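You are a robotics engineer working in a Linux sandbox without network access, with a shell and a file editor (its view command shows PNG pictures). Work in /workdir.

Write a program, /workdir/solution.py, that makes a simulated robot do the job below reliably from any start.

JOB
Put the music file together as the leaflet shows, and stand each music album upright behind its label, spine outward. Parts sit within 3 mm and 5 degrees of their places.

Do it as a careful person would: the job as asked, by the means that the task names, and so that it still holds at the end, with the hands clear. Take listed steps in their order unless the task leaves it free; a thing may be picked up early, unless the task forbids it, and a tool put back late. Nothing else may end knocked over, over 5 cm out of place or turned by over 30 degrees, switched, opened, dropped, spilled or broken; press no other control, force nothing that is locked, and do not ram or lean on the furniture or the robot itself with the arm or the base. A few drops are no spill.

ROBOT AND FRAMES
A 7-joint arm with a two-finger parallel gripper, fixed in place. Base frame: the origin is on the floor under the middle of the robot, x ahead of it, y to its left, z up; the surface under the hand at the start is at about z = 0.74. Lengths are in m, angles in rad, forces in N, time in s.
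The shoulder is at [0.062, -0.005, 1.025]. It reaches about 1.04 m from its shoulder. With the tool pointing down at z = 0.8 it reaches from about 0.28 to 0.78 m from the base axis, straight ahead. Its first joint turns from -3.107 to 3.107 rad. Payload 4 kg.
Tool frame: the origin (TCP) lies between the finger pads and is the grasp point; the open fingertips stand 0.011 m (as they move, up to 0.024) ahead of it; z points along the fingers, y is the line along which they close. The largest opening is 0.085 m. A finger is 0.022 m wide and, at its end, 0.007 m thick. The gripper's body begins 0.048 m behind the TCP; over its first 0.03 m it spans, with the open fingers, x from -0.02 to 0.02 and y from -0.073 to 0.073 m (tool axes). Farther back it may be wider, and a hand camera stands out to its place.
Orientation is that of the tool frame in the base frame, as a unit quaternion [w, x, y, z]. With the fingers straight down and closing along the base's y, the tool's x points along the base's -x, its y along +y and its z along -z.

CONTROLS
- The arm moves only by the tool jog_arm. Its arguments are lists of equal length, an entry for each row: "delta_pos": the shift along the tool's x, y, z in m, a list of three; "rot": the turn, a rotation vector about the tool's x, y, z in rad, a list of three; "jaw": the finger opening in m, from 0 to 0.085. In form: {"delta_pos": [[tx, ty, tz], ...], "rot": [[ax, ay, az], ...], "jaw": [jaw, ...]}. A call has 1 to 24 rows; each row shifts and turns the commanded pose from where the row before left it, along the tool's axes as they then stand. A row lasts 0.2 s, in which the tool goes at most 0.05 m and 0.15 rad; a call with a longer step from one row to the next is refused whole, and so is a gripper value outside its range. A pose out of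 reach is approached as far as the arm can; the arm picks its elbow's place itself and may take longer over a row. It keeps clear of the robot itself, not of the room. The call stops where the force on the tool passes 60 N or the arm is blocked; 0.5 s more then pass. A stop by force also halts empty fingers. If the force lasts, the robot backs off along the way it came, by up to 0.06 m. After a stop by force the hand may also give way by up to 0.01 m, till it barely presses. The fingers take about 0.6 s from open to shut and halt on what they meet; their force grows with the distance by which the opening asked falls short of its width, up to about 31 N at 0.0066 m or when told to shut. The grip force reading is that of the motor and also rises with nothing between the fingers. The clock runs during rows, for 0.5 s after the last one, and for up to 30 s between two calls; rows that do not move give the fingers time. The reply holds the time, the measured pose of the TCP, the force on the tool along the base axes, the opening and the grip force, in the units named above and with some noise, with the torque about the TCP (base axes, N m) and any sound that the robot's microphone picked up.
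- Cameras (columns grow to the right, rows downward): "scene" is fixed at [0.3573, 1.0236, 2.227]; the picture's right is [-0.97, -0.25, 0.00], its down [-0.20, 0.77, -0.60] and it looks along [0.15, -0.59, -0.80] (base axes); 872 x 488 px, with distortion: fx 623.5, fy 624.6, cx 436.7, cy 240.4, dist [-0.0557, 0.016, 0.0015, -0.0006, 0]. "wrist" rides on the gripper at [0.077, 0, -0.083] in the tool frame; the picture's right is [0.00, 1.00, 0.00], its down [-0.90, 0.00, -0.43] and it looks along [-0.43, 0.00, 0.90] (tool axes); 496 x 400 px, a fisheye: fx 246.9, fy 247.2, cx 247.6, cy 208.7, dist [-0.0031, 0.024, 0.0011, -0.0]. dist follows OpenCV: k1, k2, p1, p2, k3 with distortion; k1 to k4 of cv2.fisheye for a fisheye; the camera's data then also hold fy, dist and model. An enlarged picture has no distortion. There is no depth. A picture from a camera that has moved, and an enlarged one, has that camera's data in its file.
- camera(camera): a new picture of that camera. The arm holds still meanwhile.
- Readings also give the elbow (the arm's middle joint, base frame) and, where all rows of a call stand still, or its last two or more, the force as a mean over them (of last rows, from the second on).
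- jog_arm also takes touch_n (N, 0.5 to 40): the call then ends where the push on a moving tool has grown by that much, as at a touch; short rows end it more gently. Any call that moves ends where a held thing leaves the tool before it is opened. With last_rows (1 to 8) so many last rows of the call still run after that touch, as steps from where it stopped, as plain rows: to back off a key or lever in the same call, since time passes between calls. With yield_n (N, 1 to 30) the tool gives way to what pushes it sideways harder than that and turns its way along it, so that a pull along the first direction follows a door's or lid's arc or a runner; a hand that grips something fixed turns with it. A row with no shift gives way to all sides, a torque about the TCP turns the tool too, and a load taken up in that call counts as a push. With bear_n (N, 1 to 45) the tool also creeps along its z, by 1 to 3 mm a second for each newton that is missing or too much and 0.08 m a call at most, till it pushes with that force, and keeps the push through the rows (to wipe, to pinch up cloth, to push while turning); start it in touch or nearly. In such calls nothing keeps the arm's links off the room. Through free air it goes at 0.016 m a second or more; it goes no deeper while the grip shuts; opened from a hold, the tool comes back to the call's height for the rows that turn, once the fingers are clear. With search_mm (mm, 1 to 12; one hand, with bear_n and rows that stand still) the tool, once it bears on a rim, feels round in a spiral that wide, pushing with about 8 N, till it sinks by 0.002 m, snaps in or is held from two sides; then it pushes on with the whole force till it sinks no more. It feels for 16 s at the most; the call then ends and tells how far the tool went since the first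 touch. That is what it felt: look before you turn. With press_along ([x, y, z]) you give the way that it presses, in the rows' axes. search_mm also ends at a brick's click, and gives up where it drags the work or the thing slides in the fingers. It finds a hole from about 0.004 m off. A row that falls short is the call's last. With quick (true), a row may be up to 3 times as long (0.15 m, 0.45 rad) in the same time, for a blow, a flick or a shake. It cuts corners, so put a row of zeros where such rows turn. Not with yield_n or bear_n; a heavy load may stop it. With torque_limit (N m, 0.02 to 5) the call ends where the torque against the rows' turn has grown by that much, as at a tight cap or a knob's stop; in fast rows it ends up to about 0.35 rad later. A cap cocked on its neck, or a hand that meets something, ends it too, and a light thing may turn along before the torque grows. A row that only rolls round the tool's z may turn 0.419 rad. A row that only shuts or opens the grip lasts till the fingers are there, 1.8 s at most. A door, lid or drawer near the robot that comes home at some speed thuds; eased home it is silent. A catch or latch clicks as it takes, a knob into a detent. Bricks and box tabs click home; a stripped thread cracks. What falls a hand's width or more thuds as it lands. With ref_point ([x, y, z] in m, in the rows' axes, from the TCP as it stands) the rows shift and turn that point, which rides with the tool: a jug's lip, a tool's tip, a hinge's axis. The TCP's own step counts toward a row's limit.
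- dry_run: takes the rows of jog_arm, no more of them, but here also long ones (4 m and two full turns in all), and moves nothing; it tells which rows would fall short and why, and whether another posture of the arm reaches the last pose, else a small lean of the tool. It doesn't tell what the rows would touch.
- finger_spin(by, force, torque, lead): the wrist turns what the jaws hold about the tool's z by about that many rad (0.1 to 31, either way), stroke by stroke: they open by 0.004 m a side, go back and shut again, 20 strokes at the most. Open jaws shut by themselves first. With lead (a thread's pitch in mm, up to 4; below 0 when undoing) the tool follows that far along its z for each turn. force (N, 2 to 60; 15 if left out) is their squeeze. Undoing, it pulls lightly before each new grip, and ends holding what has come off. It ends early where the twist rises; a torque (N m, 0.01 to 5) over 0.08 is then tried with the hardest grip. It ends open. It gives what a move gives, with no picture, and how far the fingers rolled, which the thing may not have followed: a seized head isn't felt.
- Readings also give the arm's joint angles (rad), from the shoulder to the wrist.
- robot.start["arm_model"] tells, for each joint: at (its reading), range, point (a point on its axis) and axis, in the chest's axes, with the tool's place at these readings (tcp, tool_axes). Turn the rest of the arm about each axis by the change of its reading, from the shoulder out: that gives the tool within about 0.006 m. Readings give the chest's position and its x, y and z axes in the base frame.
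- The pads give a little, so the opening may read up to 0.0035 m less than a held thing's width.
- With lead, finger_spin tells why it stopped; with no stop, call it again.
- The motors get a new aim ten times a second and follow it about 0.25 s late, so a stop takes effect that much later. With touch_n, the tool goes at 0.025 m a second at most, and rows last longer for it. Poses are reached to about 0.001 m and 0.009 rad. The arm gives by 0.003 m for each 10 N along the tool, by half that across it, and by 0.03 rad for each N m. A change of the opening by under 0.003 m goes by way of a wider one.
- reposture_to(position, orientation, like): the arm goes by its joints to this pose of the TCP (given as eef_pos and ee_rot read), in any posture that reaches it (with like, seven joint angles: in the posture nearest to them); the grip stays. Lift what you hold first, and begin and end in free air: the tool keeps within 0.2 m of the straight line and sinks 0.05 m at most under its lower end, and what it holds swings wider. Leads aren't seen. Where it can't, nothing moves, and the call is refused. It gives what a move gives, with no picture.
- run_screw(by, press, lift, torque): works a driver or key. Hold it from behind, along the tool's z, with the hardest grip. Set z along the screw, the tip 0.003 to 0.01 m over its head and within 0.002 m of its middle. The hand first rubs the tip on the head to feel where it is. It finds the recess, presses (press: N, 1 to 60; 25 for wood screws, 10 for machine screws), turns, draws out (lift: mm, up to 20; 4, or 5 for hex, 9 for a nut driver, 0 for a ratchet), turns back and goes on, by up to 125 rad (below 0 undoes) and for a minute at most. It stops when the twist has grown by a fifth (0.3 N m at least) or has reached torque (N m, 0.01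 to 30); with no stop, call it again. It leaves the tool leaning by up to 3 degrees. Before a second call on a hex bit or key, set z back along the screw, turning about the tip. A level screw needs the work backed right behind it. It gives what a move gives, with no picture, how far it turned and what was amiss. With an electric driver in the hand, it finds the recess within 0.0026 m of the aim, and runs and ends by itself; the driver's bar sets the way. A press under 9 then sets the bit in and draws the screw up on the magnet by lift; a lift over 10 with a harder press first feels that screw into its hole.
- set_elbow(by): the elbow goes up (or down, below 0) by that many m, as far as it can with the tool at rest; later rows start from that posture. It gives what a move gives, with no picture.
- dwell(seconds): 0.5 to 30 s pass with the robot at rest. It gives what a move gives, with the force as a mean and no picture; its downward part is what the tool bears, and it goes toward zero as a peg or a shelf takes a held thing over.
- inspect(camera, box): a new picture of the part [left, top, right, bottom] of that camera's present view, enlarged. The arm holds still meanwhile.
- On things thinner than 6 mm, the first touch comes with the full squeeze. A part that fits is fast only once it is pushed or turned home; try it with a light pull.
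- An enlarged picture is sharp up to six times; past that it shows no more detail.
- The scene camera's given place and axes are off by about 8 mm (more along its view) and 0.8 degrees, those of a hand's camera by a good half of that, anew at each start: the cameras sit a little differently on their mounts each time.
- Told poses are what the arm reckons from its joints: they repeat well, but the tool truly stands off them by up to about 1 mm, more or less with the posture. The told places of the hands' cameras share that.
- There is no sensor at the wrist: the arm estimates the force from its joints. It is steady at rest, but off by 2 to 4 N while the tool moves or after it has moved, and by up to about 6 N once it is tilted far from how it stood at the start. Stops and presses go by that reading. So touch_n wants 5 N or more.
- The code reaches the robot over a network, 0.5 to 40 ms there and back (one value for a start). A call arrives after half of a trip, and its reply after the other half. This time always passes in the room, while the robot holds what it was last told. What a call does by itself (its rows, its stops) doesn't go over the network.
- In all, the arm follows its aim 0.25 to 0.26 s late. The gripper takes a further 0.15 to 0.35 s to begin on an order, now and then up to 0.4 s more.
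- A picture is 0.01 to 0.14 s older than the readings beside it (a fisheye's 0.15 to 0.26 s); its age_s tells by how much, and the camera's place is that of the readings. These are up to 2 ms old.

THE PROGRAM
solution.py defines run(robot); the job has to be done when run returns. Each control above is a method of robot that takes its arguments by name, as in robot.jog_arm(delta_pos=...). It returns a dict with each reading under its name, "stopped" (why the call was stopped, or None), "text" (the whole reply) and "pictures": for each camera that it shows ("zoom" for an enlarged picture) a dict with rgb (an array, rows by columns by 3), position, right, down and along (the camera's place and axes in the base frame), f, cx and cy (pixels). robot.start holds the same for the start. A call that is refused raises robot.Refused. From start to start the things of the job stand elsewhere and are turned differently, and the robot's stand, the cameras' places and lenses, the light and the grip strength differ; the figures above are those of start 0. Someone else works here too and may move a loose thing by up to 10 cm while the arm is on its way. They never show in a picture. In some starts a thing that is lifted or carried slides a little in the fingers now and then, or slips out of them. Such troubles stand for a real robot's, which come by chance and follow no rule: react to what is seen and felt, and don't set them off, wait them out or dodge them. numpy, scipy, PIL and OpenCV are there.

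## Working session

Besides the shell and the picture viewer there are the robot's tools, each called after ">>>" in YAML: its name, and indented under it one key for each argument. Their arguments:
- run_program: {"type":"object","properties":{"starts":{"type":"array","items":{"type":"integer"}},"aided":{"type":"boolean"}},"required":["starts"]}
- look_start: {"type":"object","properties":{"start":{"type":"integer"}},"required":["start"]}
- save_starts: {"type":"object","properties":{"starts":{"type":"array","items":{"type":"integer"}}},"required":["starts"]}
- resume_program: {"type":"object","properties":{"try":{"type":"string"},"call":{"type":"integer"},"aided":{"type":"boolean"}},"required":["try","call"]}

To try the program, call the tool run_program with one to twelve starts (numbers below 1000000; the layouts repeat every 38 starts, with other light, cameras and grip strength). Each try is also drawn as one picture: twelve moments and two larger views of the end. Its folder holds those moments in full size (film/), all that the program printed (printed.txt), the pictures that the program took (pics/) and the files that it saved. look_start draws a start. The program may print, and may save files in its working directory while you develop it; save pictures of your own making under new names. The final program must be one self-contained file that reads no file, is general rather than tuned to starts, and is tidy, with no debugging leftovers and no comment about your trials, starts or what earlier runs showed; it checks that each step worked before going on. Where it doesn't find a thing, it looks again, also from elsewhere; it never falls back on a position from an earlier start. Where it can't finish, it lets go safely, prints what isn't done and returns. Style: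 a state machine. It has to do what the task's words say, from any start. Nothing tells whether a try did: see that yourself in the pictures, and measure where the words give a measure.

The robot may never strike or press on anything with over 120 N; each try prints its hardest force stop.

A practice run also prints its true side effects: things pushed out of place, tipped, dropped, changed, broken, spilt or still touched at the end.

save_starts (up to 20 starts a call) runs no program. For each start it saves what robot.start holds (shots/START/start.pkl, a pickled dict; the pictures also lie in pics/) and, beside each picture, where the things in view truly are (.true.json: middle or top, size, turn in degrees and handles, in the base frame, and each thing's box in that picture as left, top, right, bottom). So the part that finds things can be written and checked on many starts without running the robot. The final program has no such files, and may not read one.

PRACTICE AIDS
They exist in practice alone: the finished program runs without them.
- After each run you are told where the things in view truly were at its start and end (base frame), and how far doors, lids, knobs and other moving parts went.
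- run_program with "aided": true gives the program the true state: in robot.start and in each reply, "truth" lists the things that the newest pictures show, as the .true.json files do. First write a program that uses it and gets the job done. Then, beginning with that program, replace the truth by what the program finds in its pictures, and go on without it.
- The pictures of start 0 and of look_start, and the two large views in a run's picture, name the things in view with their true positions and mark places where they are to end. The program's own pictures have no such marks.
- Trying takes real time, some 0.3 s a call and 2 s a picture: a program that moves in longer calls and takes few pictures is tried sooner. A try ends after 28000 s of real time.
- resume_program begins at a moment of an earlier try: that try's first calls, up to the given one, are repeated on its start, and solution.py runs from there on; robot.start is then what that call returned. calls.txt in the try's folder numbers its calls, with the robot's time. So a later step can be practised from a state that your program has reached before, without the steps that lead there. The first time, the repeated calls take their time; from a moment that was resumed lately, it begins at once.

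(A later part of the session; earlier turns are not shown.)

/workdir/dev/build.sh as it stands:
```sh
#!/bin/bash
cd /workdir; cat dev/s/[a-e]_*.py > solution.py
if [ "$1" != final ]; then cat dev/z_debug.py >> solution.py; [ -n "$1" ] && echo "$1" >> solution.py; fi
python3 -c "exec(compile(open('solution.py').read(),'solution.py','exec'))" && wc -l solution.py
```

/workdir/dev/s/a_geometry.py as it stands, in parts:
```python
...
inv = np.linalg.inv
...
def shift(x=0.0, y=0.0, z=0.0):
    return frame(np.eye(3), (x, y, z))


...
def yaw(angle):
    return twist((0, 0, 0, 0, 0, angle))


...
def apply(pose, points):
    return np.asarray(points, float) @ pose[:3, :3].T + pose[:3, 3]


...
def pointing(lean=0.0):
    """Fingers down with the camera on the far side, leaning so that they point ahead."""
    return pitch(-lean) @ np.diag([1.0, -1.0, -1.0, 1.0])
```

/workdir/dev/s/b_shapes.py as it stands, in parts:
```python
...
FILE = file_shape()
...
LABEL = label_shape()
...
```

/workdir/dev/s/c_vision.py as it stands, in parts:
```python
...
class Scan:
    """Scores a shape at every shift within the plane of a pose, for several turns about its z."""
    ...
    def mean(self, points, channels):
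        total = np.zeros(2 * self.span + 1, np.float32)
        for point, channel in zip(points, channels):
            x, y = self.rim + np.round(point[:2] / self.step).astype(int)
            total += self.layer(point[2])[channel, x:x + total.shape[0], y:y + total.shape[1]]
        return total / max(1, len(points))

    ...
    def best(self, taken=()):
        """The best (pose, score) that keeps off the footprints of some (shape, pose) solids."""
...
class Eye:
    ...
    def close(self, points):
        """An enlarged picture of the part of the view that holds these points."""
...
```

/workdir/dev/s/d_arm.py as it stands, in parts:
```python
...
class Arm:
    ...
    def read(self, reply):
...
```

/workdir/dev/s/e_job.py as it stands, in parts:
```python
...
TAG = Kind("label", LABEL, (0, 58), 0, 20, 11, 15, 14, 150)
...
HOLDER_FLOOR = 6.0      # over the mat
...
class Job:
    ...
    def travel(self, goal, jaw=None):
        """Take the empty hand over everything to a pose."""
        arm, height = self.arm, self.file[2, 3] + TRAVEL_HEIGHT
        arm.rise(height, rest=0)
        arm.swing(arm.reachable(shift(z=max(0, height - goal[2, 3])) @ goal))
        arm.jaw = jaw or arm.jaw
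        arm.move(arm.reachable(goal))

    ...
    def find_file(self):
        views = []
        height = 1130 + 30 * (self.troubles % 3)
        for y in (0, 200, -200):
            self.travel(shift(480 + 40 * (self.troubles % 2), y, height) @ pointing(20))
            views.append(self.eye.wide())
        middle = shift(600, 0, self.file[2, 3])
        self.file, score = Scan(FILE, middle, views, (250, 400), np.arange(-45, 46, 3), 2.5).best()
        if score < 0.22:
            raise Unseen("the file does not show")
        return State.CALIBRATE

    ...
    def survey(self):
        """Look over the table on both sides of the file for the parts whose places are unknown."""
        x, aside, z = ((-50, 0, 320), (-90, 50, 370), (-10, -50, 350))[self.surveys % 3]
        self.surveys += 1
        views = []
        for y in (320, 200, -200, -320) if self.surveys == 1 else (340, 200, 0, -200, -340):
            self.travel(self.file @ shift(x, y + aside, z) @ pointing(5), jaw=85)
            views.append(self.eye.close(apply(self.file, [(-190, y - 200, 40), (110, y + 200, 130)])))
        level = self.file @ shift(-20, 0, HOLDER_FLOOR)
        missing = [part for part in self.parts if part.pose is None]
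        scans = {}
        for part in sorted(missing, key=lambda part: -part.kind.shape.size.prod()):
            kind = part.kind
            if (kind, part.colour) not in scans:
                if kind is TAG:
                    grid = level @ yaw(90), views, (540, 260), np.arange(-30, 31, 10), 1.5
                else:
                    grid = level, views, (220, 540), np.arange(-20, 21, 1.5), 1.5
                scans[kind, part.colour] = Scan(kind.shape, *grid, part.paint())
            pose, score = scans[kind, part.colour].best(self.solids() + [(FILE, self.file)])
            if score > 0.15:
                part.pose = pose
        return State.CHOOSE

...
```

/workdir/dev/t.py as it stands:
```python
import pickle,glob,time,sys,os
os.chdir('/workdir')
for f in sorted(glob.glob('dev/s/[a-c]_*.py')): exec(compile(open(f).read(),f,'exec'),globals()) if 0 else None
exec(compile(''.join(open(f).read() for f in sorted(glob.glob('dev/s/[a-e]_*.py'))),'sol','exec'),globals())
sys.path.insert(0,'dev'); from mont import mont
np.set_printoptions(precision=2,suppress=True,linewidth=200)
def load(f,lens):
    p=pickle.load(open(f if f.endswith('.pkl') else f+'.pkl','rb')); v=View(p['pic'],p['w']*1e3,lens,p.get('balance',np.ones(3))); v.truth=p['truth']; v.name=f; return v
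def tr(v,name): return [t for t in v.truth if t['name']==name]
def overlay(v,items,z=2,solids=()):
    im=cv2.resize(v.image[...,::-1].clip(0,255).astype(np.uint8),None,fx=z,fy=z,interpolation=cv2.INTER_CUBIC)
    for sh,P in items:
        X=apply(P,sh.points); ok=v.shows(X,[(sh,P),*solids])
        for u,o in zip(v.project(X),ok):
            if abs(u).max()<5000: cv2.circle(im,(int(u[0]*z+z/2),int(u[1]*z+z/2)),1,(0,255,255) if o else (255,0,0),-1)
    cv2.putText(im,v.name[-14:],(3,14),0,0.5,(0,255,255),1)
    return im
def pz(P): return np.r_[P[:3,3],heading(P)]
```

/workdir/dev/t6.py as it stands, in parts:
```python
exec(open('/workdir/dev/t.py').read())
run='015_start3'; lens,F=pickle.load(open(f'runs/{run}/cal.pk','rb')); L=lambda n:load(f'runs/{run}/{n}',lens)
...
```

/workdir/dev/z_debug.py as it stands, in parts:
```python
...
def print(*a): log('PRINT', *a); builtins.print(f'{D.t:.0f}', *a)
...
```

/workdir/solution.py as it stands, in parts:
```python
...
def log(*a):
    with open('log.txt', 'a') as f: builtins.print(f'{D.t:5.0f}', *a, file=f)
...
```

View /workdir/pics/a.png

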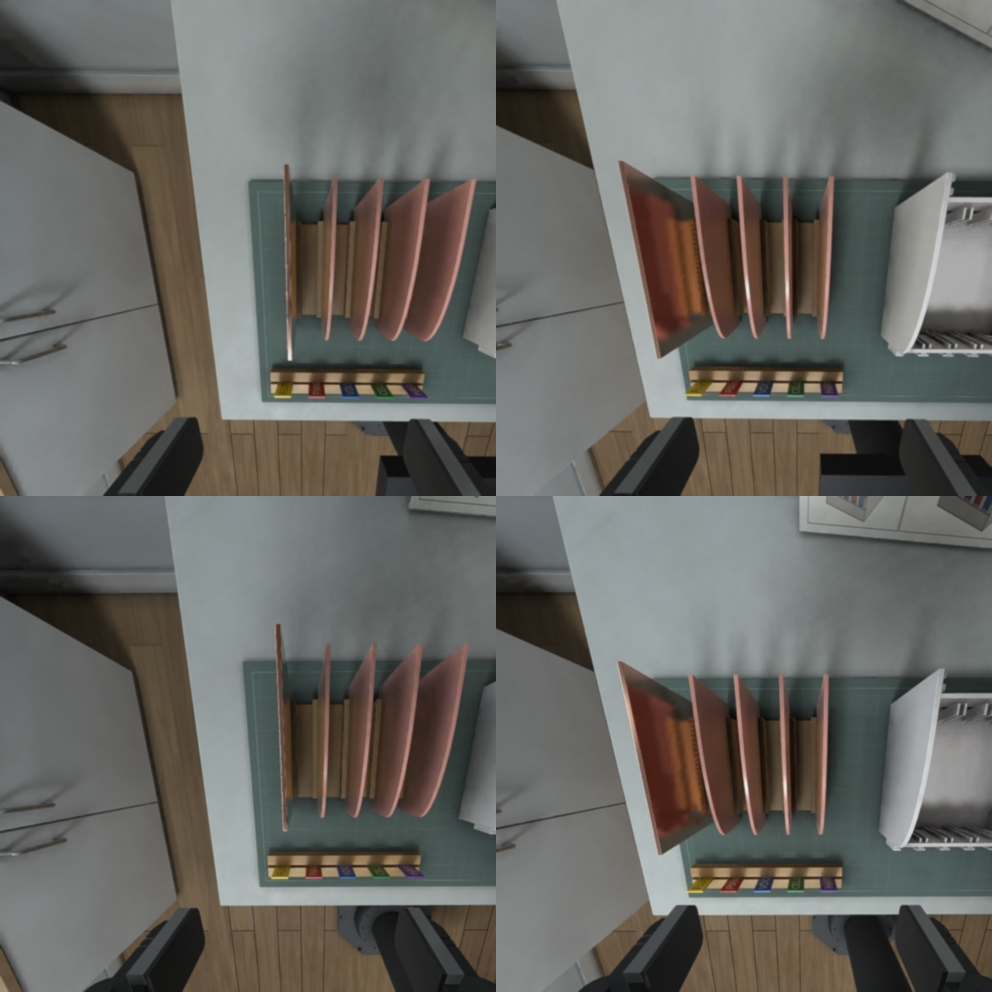

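```bash
cd /workdir; cat > dev/t7.py <<'E'
exec(open('/workdir/dev/t.py').read())
Y=dict(purple=164,green=212,blue=260,red=308,yellow=356)
for s in (19,14,7):
  ps=[pickle.load(open(f'runs/016_start{s}/v{n:03d}.pkl','rb')) for n in (13,14,15,16)]
  vs=[load(f'runs/016_start{s}/v{n:03d}.pkl',ps[0]['lens']) for n in (13,14,15,16)]
  F=ps[0]['file']; level=F@shift(-20,0,6)
  for c in Y:
    t=time.time()
    sc=Scan(LABEL,level@yaw(90),vs,(540,260),np.arange(-30,31,10),1.5,c)
    P,s1=sc.best([(FILE,F)]); P2,s2=sc.best([(FILE,F),(LABEL,P)])
    paint=sc.mean(LABEL.painted,itertools.repeat(8)); spill=sc.mean(LABEL.bare,itertools.repeat(8))
    sc.scores=np.array([paint*(1-spill)]); sc.turns=[0]
    Q,q1=sc.best([(FILE,F)]); Q2,q2=sc.best([(FILE,F),(LABEL,Q)])
    print(s,c,pz(inv(F)@P),round(s1,2),round(s2,2),'|',pz(inv(F)@Q),round(q1,2),pz(inv(F)@Q2),round(q2,2),round(time.time()-t,1))
E
python3 dev/t7.py
```

```text
19 purple [-153.5  165.     6.   100. ] 0.15 0.12 | [  82.  -217.5    6.    90. ] 0.53 [  68.5 -216.     6.    90. ] 0.36 1.0
19 green [-152.  213.    6.  100.] 0.14 0.05 | [-152.   211.5    6.    90. ] 0.27 [  77.5 -264.     6.    90. ] 0.15 1.0
19 blue [  94. -162.    6.   60.] 0.17 0.17 | [  91. -159.    6.   90.] 0.58 [  77.5 -159.     6.    90. ] 0.58 0.9
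19 red [-152.  309.    6.  100.] 0.31 0.14 | [-152.  309.    6.   90.] 0.59 [  83.5 -306.     6.    90. ] 0.58 0.9
19 yellow [-152.   355.5    6.   100. ] 0.34 0.16 | [-152.   355.5    6.    90. ] 0.81 [  47.5 -375.     6.    90. ] 0.58 0.9
14 purple [-152.  165.    6.   90.] 0.14 0.11 | [  80.5 -223.5    6.    90. ] 0.56 [-152.  165.    6.   90.] 0.27 0.9
14 green [-152.  213.    6.  100.] 0.12 0.08 | [-150.5  211.5    6.    90. ] 0.21 [  79. -264.    6.   90.] 0.17 0.9
14 blue [-129.5 -163.5    6.   120. ] 0.17 0.17 | [  92.5 -160.5    6.    90. ] 0.58 [  77.5 -160.5    6.    90. ] 0.58 0.9
14 red [-152.  309.    6.  100.] 0.28 0.17 | [-152.   310.5    6.    90. ] 0.59 [-101.  -307.5    6.    90. ] 0.58 0.9
14 yellow [-152.   355.5    6.   100. ] 0.36 0.17 | [-149.   355.5    6.    90. ] 0.83 [  91. -375.    6.   90.] 0.58 0.9
7 purple [-153.5  165.     6.   100. ] 0.14 0.13 | [  83.5 -223.5    6.    90. ] 0.55 [  70. -222.    6.   90.] 0.49 0.9
7 green [-152.   214.5    6.    90. ] 0.11 0.05 | [-152.  210.    6.   90.] 0.24 [ -96.5 -264.     6.    90. ] 0.08 0.9
7 blue [  95.5 -160.5    6.    60. ] 0.17 0.14 | [  92.5 -157.5    6.    90. ] 0.58 [  79.  -157.5    6.    90. ] 0.58 0.9
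7 red [-152.   307.5    6.    90. ] 0.23 0.14 | [  82. -312.    6.   90.] 0.62 [-107. -303.    6.   90.] 0.58 0.9
7 yellow [-152.   355.5    6.    90. ] 0.27 0.16 | [-152.   355.5    6.    90. ] 0.62 [  35.5 -373.5    6.    90. ] 0.58 0.9
```

```bash
cd /workdir; python3 - <<'E'
import re
p='dev/s/e_job.py'; s=open(p).read()
old=s[s.index("        views = []\n        for y in (320, 200"):s.index("            pose, score = scans[kind, part.colour]")]
new='''        views, front = [], []
        for y in (320, 200, -200, -320) if self.surveys == 1 else (340, 200, 0, -200, -340):
            self.travel(self.file @ shift(x, y + aside, z) @ pointing(5), jaw=85)
            views.append(self.eye.close(apply(self.file, [(-190, y - 200, 40), (110, y + 200, 130)])))
            front.append(self.eye.close(apply(self.file, [(-200, y - 130, 50), (-110, y + 130, 50)])))
        missing = [part for part in self.parts if part.pose is None]
        scans = {}
        for part in sorted(missing, key=lambda part: -part.kind.shape.size.prod()):
            kind = part.kind
            if (kind, part.colour) not in scans:
                if kind is TAG:
                    grid = shift(-170, 0, HOLDER_FLOOR) @ yaw(90), front, (480, 110), np.arange(-30, 31, 6), 1
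                else:
                    grid = shift(-20, 0, HOLDER_FLOOR), views, (220, 540), np.arange(-20, 21, 1.5), 1.5
                scans[kind, part.colour] = Scan(kind.shape, self.file @ grid[0], *grid[1:], part.paint())
'''
s=s.replace(old,new).replace("if score > 0.15:","if score > 0.12:")
open(p,'w').write(s)
E
dev/build.sh
```

```text
1314 solution.py
```

>>> run_program:
  starts: [0]
  aided: true

```text
start 0: the program ran to its end; ended at 1568 s after 1232 calls; force stops 0; side effects: none; picture: runs/017_start0/film.png
truly, at the start (base frame, m): mirror panel middle [0.635, 0.338, 0.833], turned 0.0 degrees; file divider middle [0.635, 0.299, 0.815], turned -90.0 degrees; file divider middle [0.635, 0.259, 0.815], turned -90.0 degrees; file divider middle [0.635, 0.219, 0.815], turned -90.0 degrees; file divider middle [0.635, 0.179, 0.815], turned -90.0 degrees; file label middle [0.47, 0.212, 0.784], turned -90.0 degrees; music album middle [0.605, -0.265, 0.827], turned -90.0 degrees; file label middle [0.47, 0.356, 0.784], turned -90.0 degrees; music album middle [0.605, -0.357, 0.827], turned -90.0 degrees; file label middle [0.47, 0.164, 0.784], turned -90.0 degrees; music album middle [0.605, -0.219, 0.827], turned -90.0 degrees; file label middle [0.47, 0.308, 0.784], turned -90.0 degrees; music album middle [0.605, -0.311, 0.827], turned -90.0 degrees; file label middle [0.47, 0.26, 0.784], turned -90.0 degrees; music album middle [0.605, -0.173, 0.827], turned -90.0 degrees; music file middle [0.624, 0.0, 0.818], turned -90.0 degrees
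truly, at the end (base frame, m): mirror panel middle [0.705, -0.001, 0.839], turned 90.0 degrees; file label middle [0.538, 0.064, 0.826], turned -90.0 degrees; music album middle [0.622, 0.063, 0.864], turned -90.0 degrees; file label middle [0.538, 0.031, 0.826], turned -90.0 degrees; music album middle [0.623, 0.033, 0.864], turned -90.0 degrees; file label middle [0.538, -0.001, 0.826], turned -90.0 degrees; music album middle [0.622, 0.0, 0.864], turned -90.0 degrees; file label middle [0.538, -0.032, 0.826], turned -90.0 degrees; music album middle [0.623, -0.032, 0.864], turned -90.0 degrees; file label middle [0.538, -0.064, 0.826], turned -90.0 degrees; music album middle [0.623, -0.064, 0.864], turned -90.0 degrees; book block middle [0.605, -0.265, 0.772], turned -90.0 degrees; music file middle [0.623, 0.0, 0.818], turned -90.0 degrees; music project board middle [0.584, 0.0, 0.743], turned -90.0 degrees
106 locate (copper mirror panel): it is not where it was
304 insert (pink divider): it does not go into its slot
352 insert (pink divider): it does not go into its slot
391 insert (pink divider): it does not go into its slot
1360 check (blue album): the file does not show
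1385 locate (blue album): it is not where it was
1406 locate (blue album): it is not where it was
1430 locate (blue album): it is not where it was
1454 locate (blue album): it is not where it was
1474 locate (blue album): it is not where it was
1498 locate (blue album): it is not where it was
1522 locate (blue album): it is not where it was
1543 locate (blue album): it is not where it was
1567 locate (blue album): it is not where it was
1567 Not done: blue album
```

```bash
cd /workdir; cut -c1-210 runs/017_start0/log.txt | sed -n 1,150p
```

```text
    0 FIND_FILE  [ 0.4  0.2  0.8  1.6 -0.2  1.4 -2.7] 
   19 CALIBRATE  [-0.5  0.1  0.1  1.5 -0.2  1.2  0.6] v4 scan 0.48 fit None
   63    cal [-1.4, 1.03, -1.01, -0.05, 0.16, -0.04, -0.42] [623.8  -0.1 747.3  -0.2] 0.94 err [-0.3 -0.4 -0.2] tyaw -90.0 tilt 0 v10 scan 0.66 fit [0.97, 0.94, 0.91, 0.96, 0.96, 0.92]
   63 READ_LEAFLET  [ 0.3  0.3  0.   1.7  0.1  0.9 -0.3] 
   69    order v11 ['green', 'yellow', 'purple', 'red', 'blue']
   73    order v12 ['green', 'yellow', 'purple', 'red', 'blue']
   73 SURVEY  [ 0.2  0.1  0.   1.9  0.4  0.3 -0.5] 
   88    scores v20 [0.52, 0.53, 0.49, 0.49, 0.63, 0.6, 0.64, 0.64, 0.61, 0.6, 0.2, 0.33, 0.16, 0.43, 0.3]
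   88       copper mirror panel (array([ 10. , 336. ,   6. ,  -0.5]), 'err [-0.4 -2.6  2.1] tyaw 0.0 tilt 1')
   88       pink divider (array([ 11.5, 258. ,   6. ,  -0.5]), 'err [ 0.9 -1.5  2.1] tyaw -90.0 tilt 1')
   88       pink divider (array([ 11.5, 298.5,   6. ,  -0.5]), 'err [ 1.1 -1.   2.4] tyaw -90.0 tilt 1')
   88       pink divider (array([ 11.5, 178.5,   6. ,  -0.5]), 'err [ 0.7 -1.   1.7] tyaw -90.0 tilt 1')
   88       pink divider (array([ 10. , 219. ,   6. ,  -0.5]), 'err [-0.7 -0.5  1.9] tyaw -90.0 tilt 1')
   88       green label (array([-152.,  212.,    6.,   84.]), 'err [2.4 0.2 1.2] tyaw -90.0 tilt 0')
   88       yellow label (array([-153.,  356.,    6.,   90.]), 'err [1.8 0.2 1.9] tyaw -90.0 tilt 0')
   88       purple label (array([-155.,  164.,    6.,   90.]), 'err [-0.8  0.2  0.9] tyaw -90.0 tilt 0')
   88       red label (array([-153.,  308.,    6.,   90.]), 'err [1.6 0.2 1.7] tyaw -90.0 tilt 0')
   88       blue label (array([-154.,  260.,    6.,   90.]), 'err [0.5 0.2 1.4] tyaw -90.0 tilt 0')
   88       green album (array([ -18.5, -265.5,    6. ,   -0.5]), 'err [-0.6 -0.9 -1.2] tyaw -90.0 tilt 90')
   88       yellow album (array([ -17. , -357. ,    6. ,   -0.5]), 'err [ 0.7 -0.4 -1.7] tyaw -90.0 tilt 90')
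   88       purple album (array([ -18.5, -219. ,    6. ,   -0.5]), 'err [-0.4 -0.4 -0.9] tyaw -90.0 tilt 90')
   88       red album (array([ -18.5, -310.5,    6. ,   -0.5]), 'err [-0.7  0.1 -1.4] tyaw -90.0 tilt 90')
   88       blue album (array([ -18.5, -172.5,    6. ,   -0.5]), 'err [-0.3  0.1 -0.7] tyaw -90.0 tilt 90')
   88 CHOOSE  [-0.6  0.7  0.   0.8 -0.1  1.6  0.6] 
   88 LOCATE copper mirror panel [-0.6  0.7  0.   0.8 -0.1  1.6  0.6] 
  105    measure v21 scan 0.41 fit [0.68] [635.5 336.4 755.1   0.3] err [ 0.4 -2.1  2.1] tyaw 0.0 tilt 1
  106 PRINT locate (copper mirror panel): it is not where it was
  106    REACT v22 scan 0.39 fit [0.59] -> SURVEY
  106 SURVEY copper mirror panel [ 0.6  0.8  0.   1.1  0.1  1.1 -0.6] 
  124    scores v32 [0.59]
  124       copper mirror panel (array([ 10. , 337.5,   6. ,  -0.5]), 'err [-0.3 -1.1  2.1] tyaw 0.0 tilt 1')
  124       pink divider (array([ 11.5, 258. ,   6. ,  -0.5]), 'err [ 0.9 -1.5  2.1] tyaw -90.0 tilt 1')
  124       pink divider (array([ 11.5, 298.5,   6. ,  -0.5]), 'err [ 1.1 -1.   2.4] tyaw -90.0 tilt 1')
  124       pink divider (array([ 11.5, 178.5,   6. ,  -0.5]), 'err [ 0.7 -1.   1.7] tyaw -90.0 tilt 1')
  124       pink divider (array([ 10. , 219. ,   6. ,  -0.5]), 'err [-0.7 -0.5  1.9] tyaw -90.0 tilt 1')
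  124       green label (array([-152.,  212.,    6.,   84.]), 'err [2.4 0.2 1.2] tyaw -90.0 tilt 0')
  124       yellow label (array([-153.,  356.,    6.,   90.]), 'err [1.8 0.2 1.9] tyaw -90.0 tilt 0')
  124       purple label (array([-155.,  164.,    6.,   90.]), 'err [-0.8  0.2  0.9] tyaw -90.0 tilt 0')
  124       red label (array([-153.,  308.,    6.,   90.]), 'err [1.6 0.2 1.7] tyaw -90.0 tilt 0')
  124       blue label (array([-154.,  260.,    6.,   90.]), 'err [0.5 0.2 1.4] tyaw -90.0 tilt 0')
  124       green album (array([ -18.5, -265.5,    6. ,   -0.5]), 'err [-0.6 -0.9 -1.2] tyaw -90.0 tilt 90')
  124       yellow album (array([ -17. , -357. ,    6. ,   -0.5]), 'err [ 0.7 -0.4 -1.7] tyaw -90.0 tilt 90')
  124       purple album (array([ -18.5, -219. ,    6. ,   -0.5]), 'err [-0.4 -0.4 -0.9] tyaw -90.0 tilt 90')
  124       red album (array([ -18.5, -310.5,    6. ,   -0.5]), 'err [-0.7  0.1 -1.4] tyaw -90.0 tilt 90')
  124       blue album (array([ -18.5, -172.5,    6. ,   -0.5]), 'err [-0.3  0.1 -0.7] tyaw -90.0 tilt 90')
  124 CHOOSE copper mirror panel [-0.6  0.6  0.   0.9 -0.1  1.6  0.6] 
  124 LOCATE copper mirror panel [-0.6  0.6  0.   0.9 -0.1  1.6  0.6] 
  130    measure v33 scan 0.44 fit [0.7] [635.5 336.4 755.1   0.5] err [ 0.4 -2.   2.1] tyaw 0.0 tilt 1
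  132    measure v34 scan 0.4 fit [0.76] [635.  336.3 755.1   0.3] err [-0.1 -2.1  2.1] tyaw 0.0 tilt 1
  132 GRASP copper mirror panel [ 0.6  0.8  0.   1.1  0.1  1.1 -0.6] 
  137    sag v35 [3.0, 0.18]
  139    sag v36 [3.2, 0.25]
  139    hold v36 scan None fit [0.5] grip [ -0.4   0.3 128.3] err [ 0.2 -0.4  1.7] tyaw 0.0 tilt 0
  139 CARRY copper mirror panel [ 0.6  0.8  0.   1.1  0.1  1.  -0.6] 
  144    file v37 scan None fit [0.92] [624.    0.3 748.2  -0.2] err [-0.1 -0.   0.7] tyaw -90.0 tilt 0
  144    sag v38 [1.6, 0.73]
  144    hold v38 scan None fit [0.55] grip [ -0.4   0.7 126.9] err [1.6 0.4 3.7] tyaw 90.0 tilt 0
  144 INSERT copper mirror panel [-0.3  0.9 -0.4  0.6  0.1  1.7  1.5] 
  145    file v39 scan None fit [0.97] [623.9   0.3 748.5  -0.2] err [-0.2 -0.   1. ] tyaw -90.0 tilt 0
  145    sag v40 [-1.4, 0.51]
  145    hold v40 scan None fit [0.85] grip [  0.    1.  122.5] err [1.8 0.8 6.8] tyaw 90.0 tilt 5
  155    sag v41 [8.2, 0.25]
  155    hold v41 scan None fit [0.8] grip [ -0.5   0.9 127.7] err [ 1.4  0.  -0.5] tyaw 90.0 tilt 6
  156    feel 142 -1.6 -1.3 -1.2 -3.1 -1.7 0.3 2.5 BEAR@130 -1.6
  166    feel 133 -2.5 -2.9 -2.5 -2.7 -1.7 -2.0 -1.4
  185    feel 24.0 -1.9 -0.9 -1.2 -0.3 -0.9 -0.9 0.5 2.4 5.1 BEAR@8
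  188 CHECK copper mirror panel [-0.3  1.  -0.4  0.7  0.1  1.5  1.6] 
  194    file v43 scan None fit [0.65] [623.4   0.3 747.6  -0.1] err [-0.7 -0.1  0.1] tyaw -90.0 tilt 0
  194    verify copper mirror panel v43 scan 0.41 fit [0.86] [-0.1  0.3 -0.8  0.  -0.3  0.1] True err [-0.2 -1.  -0.1] tyaw 90.0 tilt 0
  194 CHOOSE copper mirror panel [-0.   0.4 -0.   1.6  0.   0.9  0. ] 
  194 LOCATE pink divider [-0.   0.4 -0.   1.6  0.   0.9  0. ] 
  199    measure v44 scan 0.65 fit [0.9] [636.1 297.4 754.9  -0.5] err [ 1.1 -1.   2.4] tyaw -90.0 tilt 1
  200    measure v45 scan 0.62 fit [0.82] [636.7 297.1 754.9  -0.4] err [ 1.6 -1.3  2.4] tyaw -90.0 tilt 1
  200 GRASP pink divider [ 0.6  0.7  0.   1.3  0.2  0.8 -0.7] 
  205    sag v46 [6.6, 0.32]
  206    sag v47 [6.6, 0.34]
  206    hold v47 scan None fit [0.48] grip [  5.1   0.2 118.7] err [ 1.6 -0.4 -5.4] tyaw -90.0 tilt 0
  206 CARRY pink divider [ 0.6  0.7  0.   1.3  0.2  0.8 -0.7] 
  211    file v48 scan None fit [0.79] [623.5   0.1 747.6  -0.1] err [-0.6 -0.2  0.1] tyaw -90.0 tilt 0
  211    sag v49 [0.0, 0.81]
  211    hold v49 scan None fit [0.91] grip [  5.1   0.8 118.7] err [ 2.5 -0.5 -5. ] tyaw -90.0 tilt 0
  211 INSERT pink divider [-0.   0.3  0.   1.5 -0.   0.9  0.1] 
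  213    file v50 scan None fit [0.75] [622.5  -0.1 747.9  -0.1] err [-1.6 -0.5  0.4] tyaw -90.0 tilt 0
  213    sag v51 [0.0, 0.79]
  213    hold v51 scan None fit [0.78] grip [  5.1   0.9 118.7] err [ 3.3  0.  -4.7] tyaw -90.0 tilt 8
  224    feel 90 -1.6 -1.4 -0.5 -1.0 -0.5 0.7 -0.6 0.5
  236    feel 66 -0.4 -1.3 -1.7 -1.1 -0.8 -0.3 -0.9 -0.4
  251    feel 24.0 -0.1 -0.6 0.0 0.1 0.3 -0.0 0.1 -0.4 -0.5 1.6 3.2
  254 CHECK pink divider [-0.   0.5  0.   1.7 -0.   0.6  0.1] 
  259    file v53 scan None fit [0.82] [623.1  -0.3 747.5  -0.1] err [ 0.  -0.7 -0. ] tyaw -90.0 tilt 0
  259    verify pink divider v53 scan 0.49 fit [0.86] [ 0.4  0.3  0.3 -0.   0.1 -0. ] True err [ 1.  -0.4  1.2] tyaw -90.0 tilt 0
  259 CHOOSE pink divider [ 0.1  0.3  0.   1.7  0.   0.7 -0.1] 
  259 LOCATE pink divider [ 0.1  0.3  0.   1.7  0.   0.7 -0.1] 
  265    measure v54 scan 0.63 fit [0.8] [635.9 255.9 754.6  -0.8] err [ 0.8 -1.4  2.1] tyaw -90.0 tilt 2
  266    measure v55 scan 0.59 fit [0.84] [636.7 255.5 754.6  -0.6] err [ 1.6 -1.8  2.1] tyaw -90.0 tilt 2
  266 GRASP pink divider [ 0.5  0.7  0.   1.4  0.2  0.8 -0.6] 
  271    sag v56 [6.6, 0.3]
  273    sag v57 [7.2, 0.33]
  273    hold v57 scan None fit [0.48] grip [  4.3   0.2 119.5] err [ 2.4 -0.  -5.4] tyaw -90.0 tilt 0
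  273 CARRY pink divider [ 0.5  0.7  0.   1.4  0.2  0.7 -0.6] 
  277    file v58 scan None fit [0.8] [623.5  -0.1 747.5  -0.1] err [ 0.4 -0.5 -0. ] tyaw -90.0 tilt 0
  277    sag v59 [0.0, 0.78]
  277    hold v59 scan None fit [0.96] grip [  4.3   0.8 119.5] err [ 3.2 -1.1 -6.3] tyaw -90.0 tilt 0
  277 INSERT pink divider [-0.1  0.3 -0.   1.5 -0.1  1.   0.1] 
  278    file v60 scan None fit [0.73] [622.4  -0.5 748.    0.1] err [-0.7 -0.9  0.5] tyaw -90.0 tilt 0
  278    sag v61 [-0.4, 0.77]
  278    hold v61 scan None fit [0.87] grip [  4.3   0.8 119.2] err [ 3.1 -1.1 -4.6] tyaw -90.0 tilt 8
  288    sag v62 [0.0, 0.76]
  288    hold v62 scan None fit [0.91] grip [  4.3   0.8 119.2] err [ 2.8 -0.3 -7.5] tyaw -90.0 tilt 8
  291    sag v63 [0.0, 0.8]
  291    hold v63 scan None fit [0.91] grip [  4.3   0.8 119.2] err [ 2.8 -0.3 -7.5] tyaw -90.0 tilt 7
  294    sag v64 [0.0, 0.78]
  294    hold v64 scan None fit [0.96] grip [  4.3   0.7 119.2] err [ 3.8 -0.3 -6.5] tyaw -90.0 tilt 7
  298    sag v65 [-0.2, 0.73]
  298    hold v65 scan None fit [0.87] grip [  4.2   0.7 119. ] err [ 3.8  0.7 -6.3] tyaw -90.0 tilt 7
  301    sag v66 [-0.2, 0.71]
  301    hold v66 scan None fit [0.96] grip [  4.2   0.8 118.8] err [ 4.8 -0.4 -6.3] tyaw -90.0 tilt 7
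  304    feel 90 -2.2 -2.8 -2.0 -2.0 -2.1 0.2 3.5 BEAR@78 2.8 BEAR@78 3.0 BEAR@78 2.5 BEAR@78 2.0 BEAR@78 1.9 BEAR@78
  304 PRINT insert (pink divider): it does not go into its slot
  304    REACT v66 scan None fit None -> CARRY
  304 CARRY pink divider [-0.2  0.4 -0.   1.8 -0.1  0.5  0.2] 
  306    file v67 scan None fit [0.8] [623.5  -0.2 747.7  -0.2] err [ 0.4 -0.5  0.2] tyaw -90.0 tilt 0
  306    sag v68 [0.0, 0.8]
  306    hold v68 scan None fit [0.87] grip [  4.2   0.7 118.8] err [ 2.6 -0.9 -4.8] tyaw -90.0 tilt 1
  306 INSERT pink divider [-0.1  0.3 -0.   1.5 -0.1  0.9  0.1] 
  308    file v69 scan None fit [0.77] [622.5  -0.5 747.9   0.1] err [-0.6 -0.9  0.4] tyaw -90.0 tilt 0
  308    sag v70 [0.0, 0.75]
  308    hold v70 scan None fit [0.91] grip [  4.2   0.8 118.8] err [ 4.1 -1.1 -4.8] tyaw -90.0 tilt 6
  319    sag v71 [0.0, 0.79]
  319    hold v71 scan None fit [0.96] grip [  4.2   0.7 118.8] err [ 2.9 -0.3 -6.5] tyaw -90.0 tilt 6
  322    sag v72 [0.0, 0.74]
  322    hold v72 scan None fit [0.96] grip [  4.2   0.7 118.8] err [ 3.9 -0.2 -6.5] tyaw -90.0 tilt 6
  325    feel 90 -1.3 -1.0 -2.0 -1.7 -1.3 -1.4 1.4 3.5 BEAR@77 2.4 BEAR@77 1.2
  334    sag v73 [-2.0, 0.77]
  334    hold v73 scan None fit [0.96] grip [  4.2   0.7 116.8] err [  5.9  -0.1 -13.8] tyaw -90.0 tilt 11
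  337    sag v74 [0.8, 0.77]
  337    hold v74 scan None fit [0.91] grip [  4.2   0.7 117.6] err [  7.9  -1.2 -14.6] tyaw -90.0 tilt 13
  340    sag v75 [-0.6, 0.8]
  340    hold v75 scan None fit [0.96] grip [  4.2   0.7 117. ] err [  8.9  -0.1 -13.2] tyaw -90.0 tilt 13
  344    sag v76 [0.2, 0.75]
  344    hold v76 scan None fit [0.91] grip [  4.2   0.7 117.2] err [  8.9  -0.1 -13. ] tyaw -90.0 tilt 14
  348    sag v77 [0.2, 0.75]
  348    hold v77 scan None fit [0.91] grip [  4.2   0.7 117.4] err [  8.9  -0.1 -15. ] tyaw -90.0 tilt 14
  352    feel 66 3.6 4.8 4.5 6.6 8.6 BEAR@58 8.8 BEAR@58 7.0 BEAR@58 7.8 BEAR@58 5.9 8.5 BEAR@56 8.9 BEAR@56
  352 PRINT insert (pink divider): it does not go into its slot
  352    REACT v77 scan None fit None -> CARRY
  352 CARRY pink divider [-0.1  0.5 -0.   1.7 -0.1  0.6  0.2] 
  354    file v78 scan None fit [0.82] [623.5  -0.1 747.6  -0.2] err [ 0.4 -0.5  0.1] tyaw -90.0 tilt 0
  354    sag v79 [0.0, 0.73]
  354    hold v79 scan None fit [0.91] grip [  4.2   0.8 117.4] err [ 9.7  0.1 -8.9] tyaw -90.0 tilt 14
```

View /workdir/runs/017_start0/film.png

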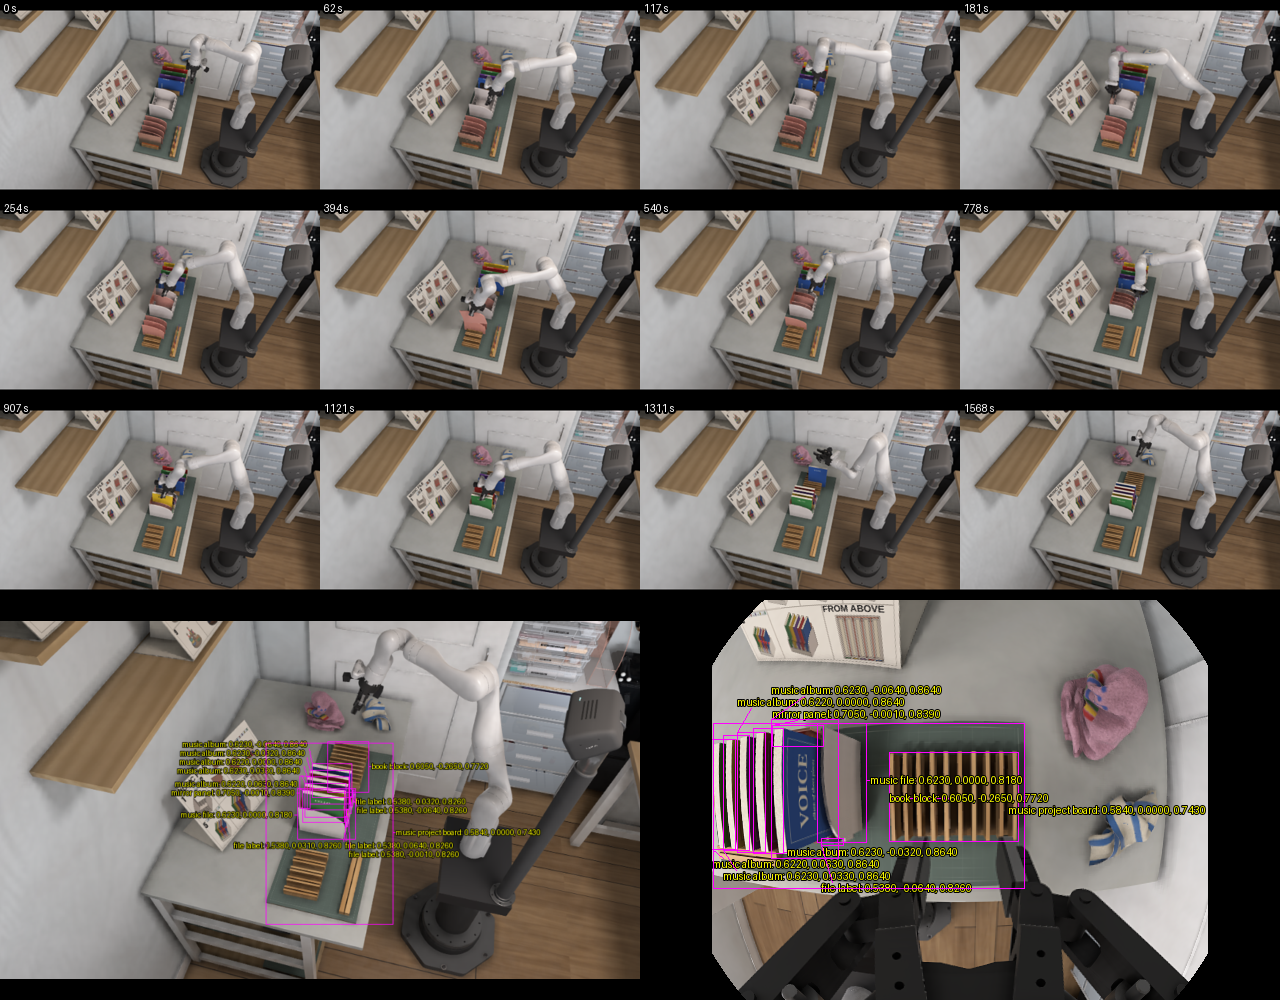

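```bash
cd /workdir; ls -l --time-style=full-iso runs/017_start0/v001.pkl runs/017_start0/log.txt runs/017_start0/film.png solution.py | cut -c24-; ls runs/017_start0/*.pkl | wc -l; du -sh runs/017_start0; cat > dev/sl.sh <<'E'
#!/bin/bash
# short log: sl.sh DIR from to
awk -v a=${2:-0} -v b=${3:-99999} '$1>=a && $1<=b' /workdir/runs/$1/log.txt | grep -v -E '^ *[0-9]+ (CHOOSE|GRASP|CARRY|INSERT|CHECK)|^ *[0-9]+       ' | sed -E 's/ +/ /g; s/\[ /[/g; s/ \]/]/g; s/scan None //; s/tyaw -?[0-9.]+ //; s/(LOCATE [a-z ]+)\[.*/\1/' | awk '/ sag /{printf "%s %s%s ", $1, $4,$5; s=1; next} {if(s){$1=""}; s=0; print}' | cut -c1-200
E
chmod +x dev/sl.sh; dev/sl.sh 017_start0 391 800
```

```text
t 1384160 1970-01-01 00:00:00.000000000 +0000 runs/017_start0/film.png
t   40514 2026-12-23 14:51:25.979488655 +0000 runs/017_start0/log.txt
t  596044 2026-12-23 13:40:14.047394942 +0000 runs/017_start0/v001.pkl
t   62022 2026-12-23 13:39:44.566055959 +0000 solution.py
326
328M	runs/017_start0
 391 feel 66 -1.7 -2.1 -0.2 2.8 BEAR@60 3.4 BEAR@60 3.1 BEAR@60 3.9 BEAR@60 2.0 BEAR@60 3.4 BEAR@60
 391 PRINT insert (pink divider): it does not go into its slot
 391 REACT v86 fit None -> PUT_BACK
 391 PUT_BACK pink divider [-0.1 0.5 0. 1.7 -0.1 0.6 0.2] 
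 406 feel 41 -0.5 -1.0 -0.8 -2.7 -0.9 -1.2 -1.3 -0.1 -0.2
 416 feel 12 -0.7 -1.6 -1.4 -1.6 1.6 4.8 6.3 7.4 BEAR@-2
 418 WITHDRAW pink divider [0.5 0.7 0.1 1.5 0.2 0.7 -0.6] 
 420 LOCATE pink divider 
 424 measure v87 scan 0.56 fit [0.92] [624.4 261.4 754.6 -0.1] err [1.3 2. 2.1] tilt 2
 426 measure v88 scan 0.63 fit [0.96] [624.2 261. 754.6 -0.3] err [1.1 1.7 2.1] tilt 2
430 [3.6,0.67] 432 [3.8,0.36]  hold v90 fit [0.78] grip [5. 0.6 111.9] err [2. -0.9 2.2] tilt 0
 436 file v91 fit [0.83] [623.3 0.1 747.4 -0.2] err [0.2 -0.3 -0.1] tilt 0
436 [3.2,0.79]  hold v92 fit [0.78] grip [5. 0.8 111.5] err [0.9 -0.7 1.4] tilt 0
 437 file v93 fit [0.77] [623.1 -0.6 747.8 0.1] err [0. -1. 0.3] tilt 0
437 [2.8,0.77]  hold v94 fit [0.74] grip [4.9 0.7 110.8] err [0.9 -0.7 2.8] tilt 8
 448 feel 90 -1.8 -2.6 -1.6 -0.7 -1.1 -1.8 -1.6 -1.9
 461 feel 66 -2.1 -1.4 -1.1 -1.8 -2.1 -2.3 -1.7 -1.1
 472 feel 24.0 -1.8 -3.1 -2.9 -2.3 -2.4 -2.0 1.5 4.6 BEAR@10
 480 file v96 fit [0.86] [623.1 -0.4 747.2 -0.2] err [0. -0.8 -0.3] tilt 0
 480 verify pink divider v96 scan 0.56 fit [0.97] [0.1 0.3 -0.4 -0. -0.6 0.3] True err [-0.1 -0.5 0.1] tilt 0
 480 LOCATE pink divider 
 486 measure v97 scan 0.68 fit [0.9] [635.5 224.1 754.5 0.3] err [0.4 2.8 2.] tilt 3
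 487 measure v98 scan 0.6 fit [0.71] [637.4 223.7 754.5 0.2] err [2.3 2.3 2.] tilt 3
491 [6.2,0.4] 493 [6.2,0.32]  hold v100 fit [0.74] grip [5.4 0.7 112.3] err [1.9 -0.3 1.6] tilt 0
 497 file v101 fit [0.82] [623.1 0.3 747.7 -0.2] err [-0. -0. 0.2] tilt 0
497 [5.8,0.59]  hold v102 fit [0.78] grip [5.4 0.9 111.9] err [2.4 -0.8 2.3] tilt 0
 498 file v103 fit [0.64] [622.6 0.1 747.7 -0.2] err [-0.5 -0.3 0.2] tilt 0
498 [4.6,0.27]  hold v104 fit [0.74] grip [5.2 0.7 110.3] err [2. -1.5 3.4] tilt 8
 509 feel 90 -1.5 -0.8 -1.1 -0.6 -0.6 -0.8 -0.9 -0.2
 522 feel 66 -0.5 -1.1 -0.6 -0.8 -0.4 -0.8 -0.8 -0.2
 533 feel 24.0 -0.9 -0.6 -1.6 -0.8 -1.1 1.3 3.8 7.2 BEAR@10
 541 file v106 fit [0.81] [622.6 -0.2 747. -0.1] err [-0.5 -0.6 -0.5] tilt 0
 541 verify pink divider v106 scan 0.54 fit [1.0] [-0.1 0.4 -1.2 -0. -0.5 -0.] True err [0.5 -0.2 -0.5] tilt 0
 541 LOCATE pink divider 
 546 measure v107 scan 0.68 fit [0.88] [635.1 186.8 754.3 0.7] err [0. 2.5 1.8] tilt 3
 548 measure v108 scan 0.58 fit [0.73] [635.8 186.8 754.3 0.5] err [0.7 2.5 1.8] tilt 3
552 [2.8,0.36] 554 [3.0,0.31]  hold v110 fit [0.78] grip [5.1 0.6 112.3] err [0.6 -0.1 1.4] tilt 0
 558 file v111 fit [0.76] [622.7 0.3 747.9 -0.1] err [-0.4 -0.1 0.4] tilt 0
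558 [2.6,0.7]  hold v112 fit [0.78] grip [5.1 0.8 112.1] err [1.8 -1.6 1.7] tilt 0
 560 file v113 fit [0.65] [622.5 -0.4 747.5 -0.1] err [-0.6 -0.8 0.] tilt 0
560 [2.0,0.63]  hold v114 fit [0.78] grip [5. 0.7 111.3] err [1.5 -0.6 1.5] tilt 8
 570 feel 90 -1.9 -1.5 -1.0 -2.5 -1.7 -1.9 -0.4 -0.5
 583 feel 66 -1.2 -1.3 -1.0 -1.1 -1.3 -1.1 -0.2 -2.0
 594 feel 24.0 -2.2 -0.9 -0.7 -0.6 0.1 -2.4 -0.7 2.9 BEAR@10
 602 file v116 fit [0.83] [622.8 -0.1 747.2 -0.1] err [-0.3 -0.5 -0.3] tilt 0
 602 verify pink divider v116 scan 0.56 fit [0.98] [-0.3 -0.4 -0.7 -0. -0.3 -0.1] True err [0.6 -0.9 0.2] tilt 0
 602 LOCATE yellow label 
 610 measure v117 scan 0.87 fit [1.0] [470.7 356.3 754.9 89.6] err [1.7 0.1 1.9] tilt 0
 612 measure v118 scan 0.46 fit [1.0] [470.5 357.5 754.9 89.6] err [1.5 1.3 1.9] tilt 0
616 [-1.8,0.21] 617 [-1.4,0.42]  hold v120 fit [0.17] grip [0. -0. 58.3] err [0.5 1.4 1.7] tilt 0
 622 file v121 fit [0.85] [623. 0.7 748. -0.] err [-0.1 0.4 0.5] tilt 0
622 [-2.0,0.45]  hold v122 fit [0.17] grip [0. 0. 58.1] err [0.7 1.1 1.5] tilt 0
 623 file v123 fit [0.71] [622.9 0.9 747.8 -0.] err [-0.2 0.5 0.3] tilt 0
623 [-1.6,0.46]  hold v124 fit [0.17] grip [0. -0. 58.3] err [0.5 2.1 0.8] tilt 0
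 634 feel 83 -1.2 -1.1 -0.9 -0.0 -0.4 -0.2 -0.2
 643 file v126 fit [0.87] [622.7 -0.3 747.1 -0.1] err [-0.4 -0.7 -0.4] tilt 0
 643 verify yellow label v126 scan 0.23 fit [0.95] [-0.6 1.2 0.5 0. -0. 0.1] True err [-0.5 -0.2 0.7] tilt 2
 643 LOCATE red label 
 650 measure v127 scan 0.76 fit [1.0] [470.9 308.5 754.7 89.5] err [0.9 0.3 1.7] tilt 0
 652 measure v128 scan 0.56 fit [1.0] [470.4 309.8 754.7 89.2] err [0.4 1.6 1.7] tilt 0
655 [-3.4,0.13] 657 [-2.4,0.42]  hold v130 fit [0.33] grip [0.4 -0. 58.7] err [0.4 1.3 -0.] tilt 0
 661 file v131 fit [0.84] [623.1 0.1 746.9 -0.1] err [-0. -0.3 -0.6] tilt 0
661 [-3.8,0.39]  hold v132 fit [0.33] grip [0.3 -0. 58.3] err [0.5 0.9 1.1] tilt 0
 663 file v133 fit [0.84] [623.4 0. 746.9 -0.2] err [0.3 -0.4 -0.6] tilt 0
663 [-3.0,0.41]  hold v134 fit [0.33] grip [0.4 -0. 58.7] err [0.5 0.6 1.2] tilt 0
 673 feel 83 0.3 0.7 0.0 0.9 -0.3 -0.2 0.4
 682 file v136 fit [0.77] [622.8 -0.6 747.2 0.] err [-0.3 -1. -0.3] tilt 0
 682 verify red label v136 scan 0.18 fit [0.97] [-0.1 -0.1 0.7 0. -0.1 0.] True err [-0.2 -1.2 0.6] tilt 0
 682 LOCATE blue label 
 689 measure v137 scan 0.8 fit [1.0] [470.5 260.1 754.4 89.9] err [0.5 -0.1 1.4] tilt 0
 691 measure v138 scan 0.53 fit [1.0] [470.8 261.1 754.4 89.3] err [0.7 0.9 1.4] tilt 0
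694 [30.6,0.16] 696 [-1.2,0.44]  hold v140 fit [0.0] grip [-0.4 0. 56.6] err [0.7 1.3 2.9] tilt 0
 700 file v141 fit [0.8] [623.1 0.2 746.1 -0.1] err [0. -0.2 -1.5] tilt 0
700 [0.0,0.36]  hold v142 fit [0.08] grip [-0.4 0. 56.6] err [0.6 0.4 2.7] tilt 0
 702 file v143 fit [0.78] [623.6 -0.3 746.6 -0.3] err [0.5 -0.7 -0.9] tilt 0
702 [-0.2,0.34]  hold v144 fit [0.0] grip [-0.4 0. 56.4] err [0.5 0.7 2.8] tilt 0
 712 feel 83 -0.6 -0.5 -0.9 -0.9 -0.6 -1.3 -0.6
 722 file v146 fit [0.72] [623.2 -0.8 747.1 0.1] err [0.1 -1.2 -0.4] tilt 0
 722 verify blue label v146 scan 0.18 fit [0.97] [-0.5 0.4 -0.1 0. 0. -0.3] True err [-0.1 -1.8 -0.5] tilt 0
 722 LOCATE green label 
 728 measure v147 scan 0.73 fit [1.0] [470.8 212.2 754.2 89.7] err [0.8 -0. 1.2] tilt 0
 730 measure v148 scan 0.51 fit [1.0] [470.9 213.1 754.2 88.9] err [0.8 0.9 1.2] tilt 0
733 [17.0,0.05] 735 [-2.0,0.41]  hold v150 fit [0.0] grip [0.4 0. 56.] err [-0.2 0.6 3.2] tilt 0
 738 file v151 fit [0.83] [623. 0.6 746.7 0.] err [-0.1 0.2 -0.8] tilt 0
738 [0.0,0.27]  hold v152 fit [0.0] grip [0.4 0. 56.] err [1. 1.1 3.3] tilt 0
 740 file v153 fit [0.74] [622.6 0.5 746.8 -0.1] err [-0.5 0.1 -0.7] tilt 0
740 [0.0,0.27]  hold v154 fit [0.17] grip [0.4 0. 56.] err [0.5 0.8 3.9] tilt 0
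 750 feel 83 0.0 -0.8 -0.8 -1.2 -1.1 -0.2 0.2
 760 file v156 fit [0.79] [622.6 -0.5 747. -0.] err [-0.5 -0.9 -0.5] tilt 0
 760 verify green label v156 scan 0.17 fit [0.96] [0.6 -0.5 0.8 -0. 0. 0.2] True err [0.1 -0.2 1.1] tilt 0
 760 LOCATE purple label 
 768 measure v157 scan 0.73 fit [1.0] [470.4 164.2 753.9 90.] err [0.3 0. 0.9] tilt 0
 769 measure v158 scan 0.48 fit [1.0] [470.8 165.4 753.9 89.5] err [0.8 1.2 0.9] tilt 0
773 [-7.0,0.1] 775 [-3.0,0.42]  hold v160 fit [0.0] grip [0.3 0. 55.] err [0.8 1. 3.9] tilt 0
 778 file v161 fit [0.85] [622.7 0.2 747.1 -0.1] err [-0.4 -0.2 -0.4] tilt 0
778 [0.0,0.33]  hold v162 fit [0.0] grip [0.3 0. 55.] err [0.4 1.6 3.9] tilt 0
 779 file v163 fit [0.74] [622.2 0.3 746.4 -0.] err [-0.9 -0.1 -1.1] tilt 0
779 [0.0,0.31]  hold v164 fit [0.0] grip [0.3 0. 55.] err [1.2 1.6 4.] tilt 0
 790 feel 83 -1.8 -1.1 -1.9 -0.5 -0.7 -0.7 -0.4
 799 file v166 fit [0.71] [622.5 -0.7 747.1 0.] err [-0.6 -1.1 -0.4] tilt 0
 799 verify purple label v166 scan 0.18 fit [1.0] [-0.4 -0.4 -0.2 0. -0.1 0.2] True err [-0.1 -0.6 -0.2] tilt 0
 799 LOCATE yellow album 
```

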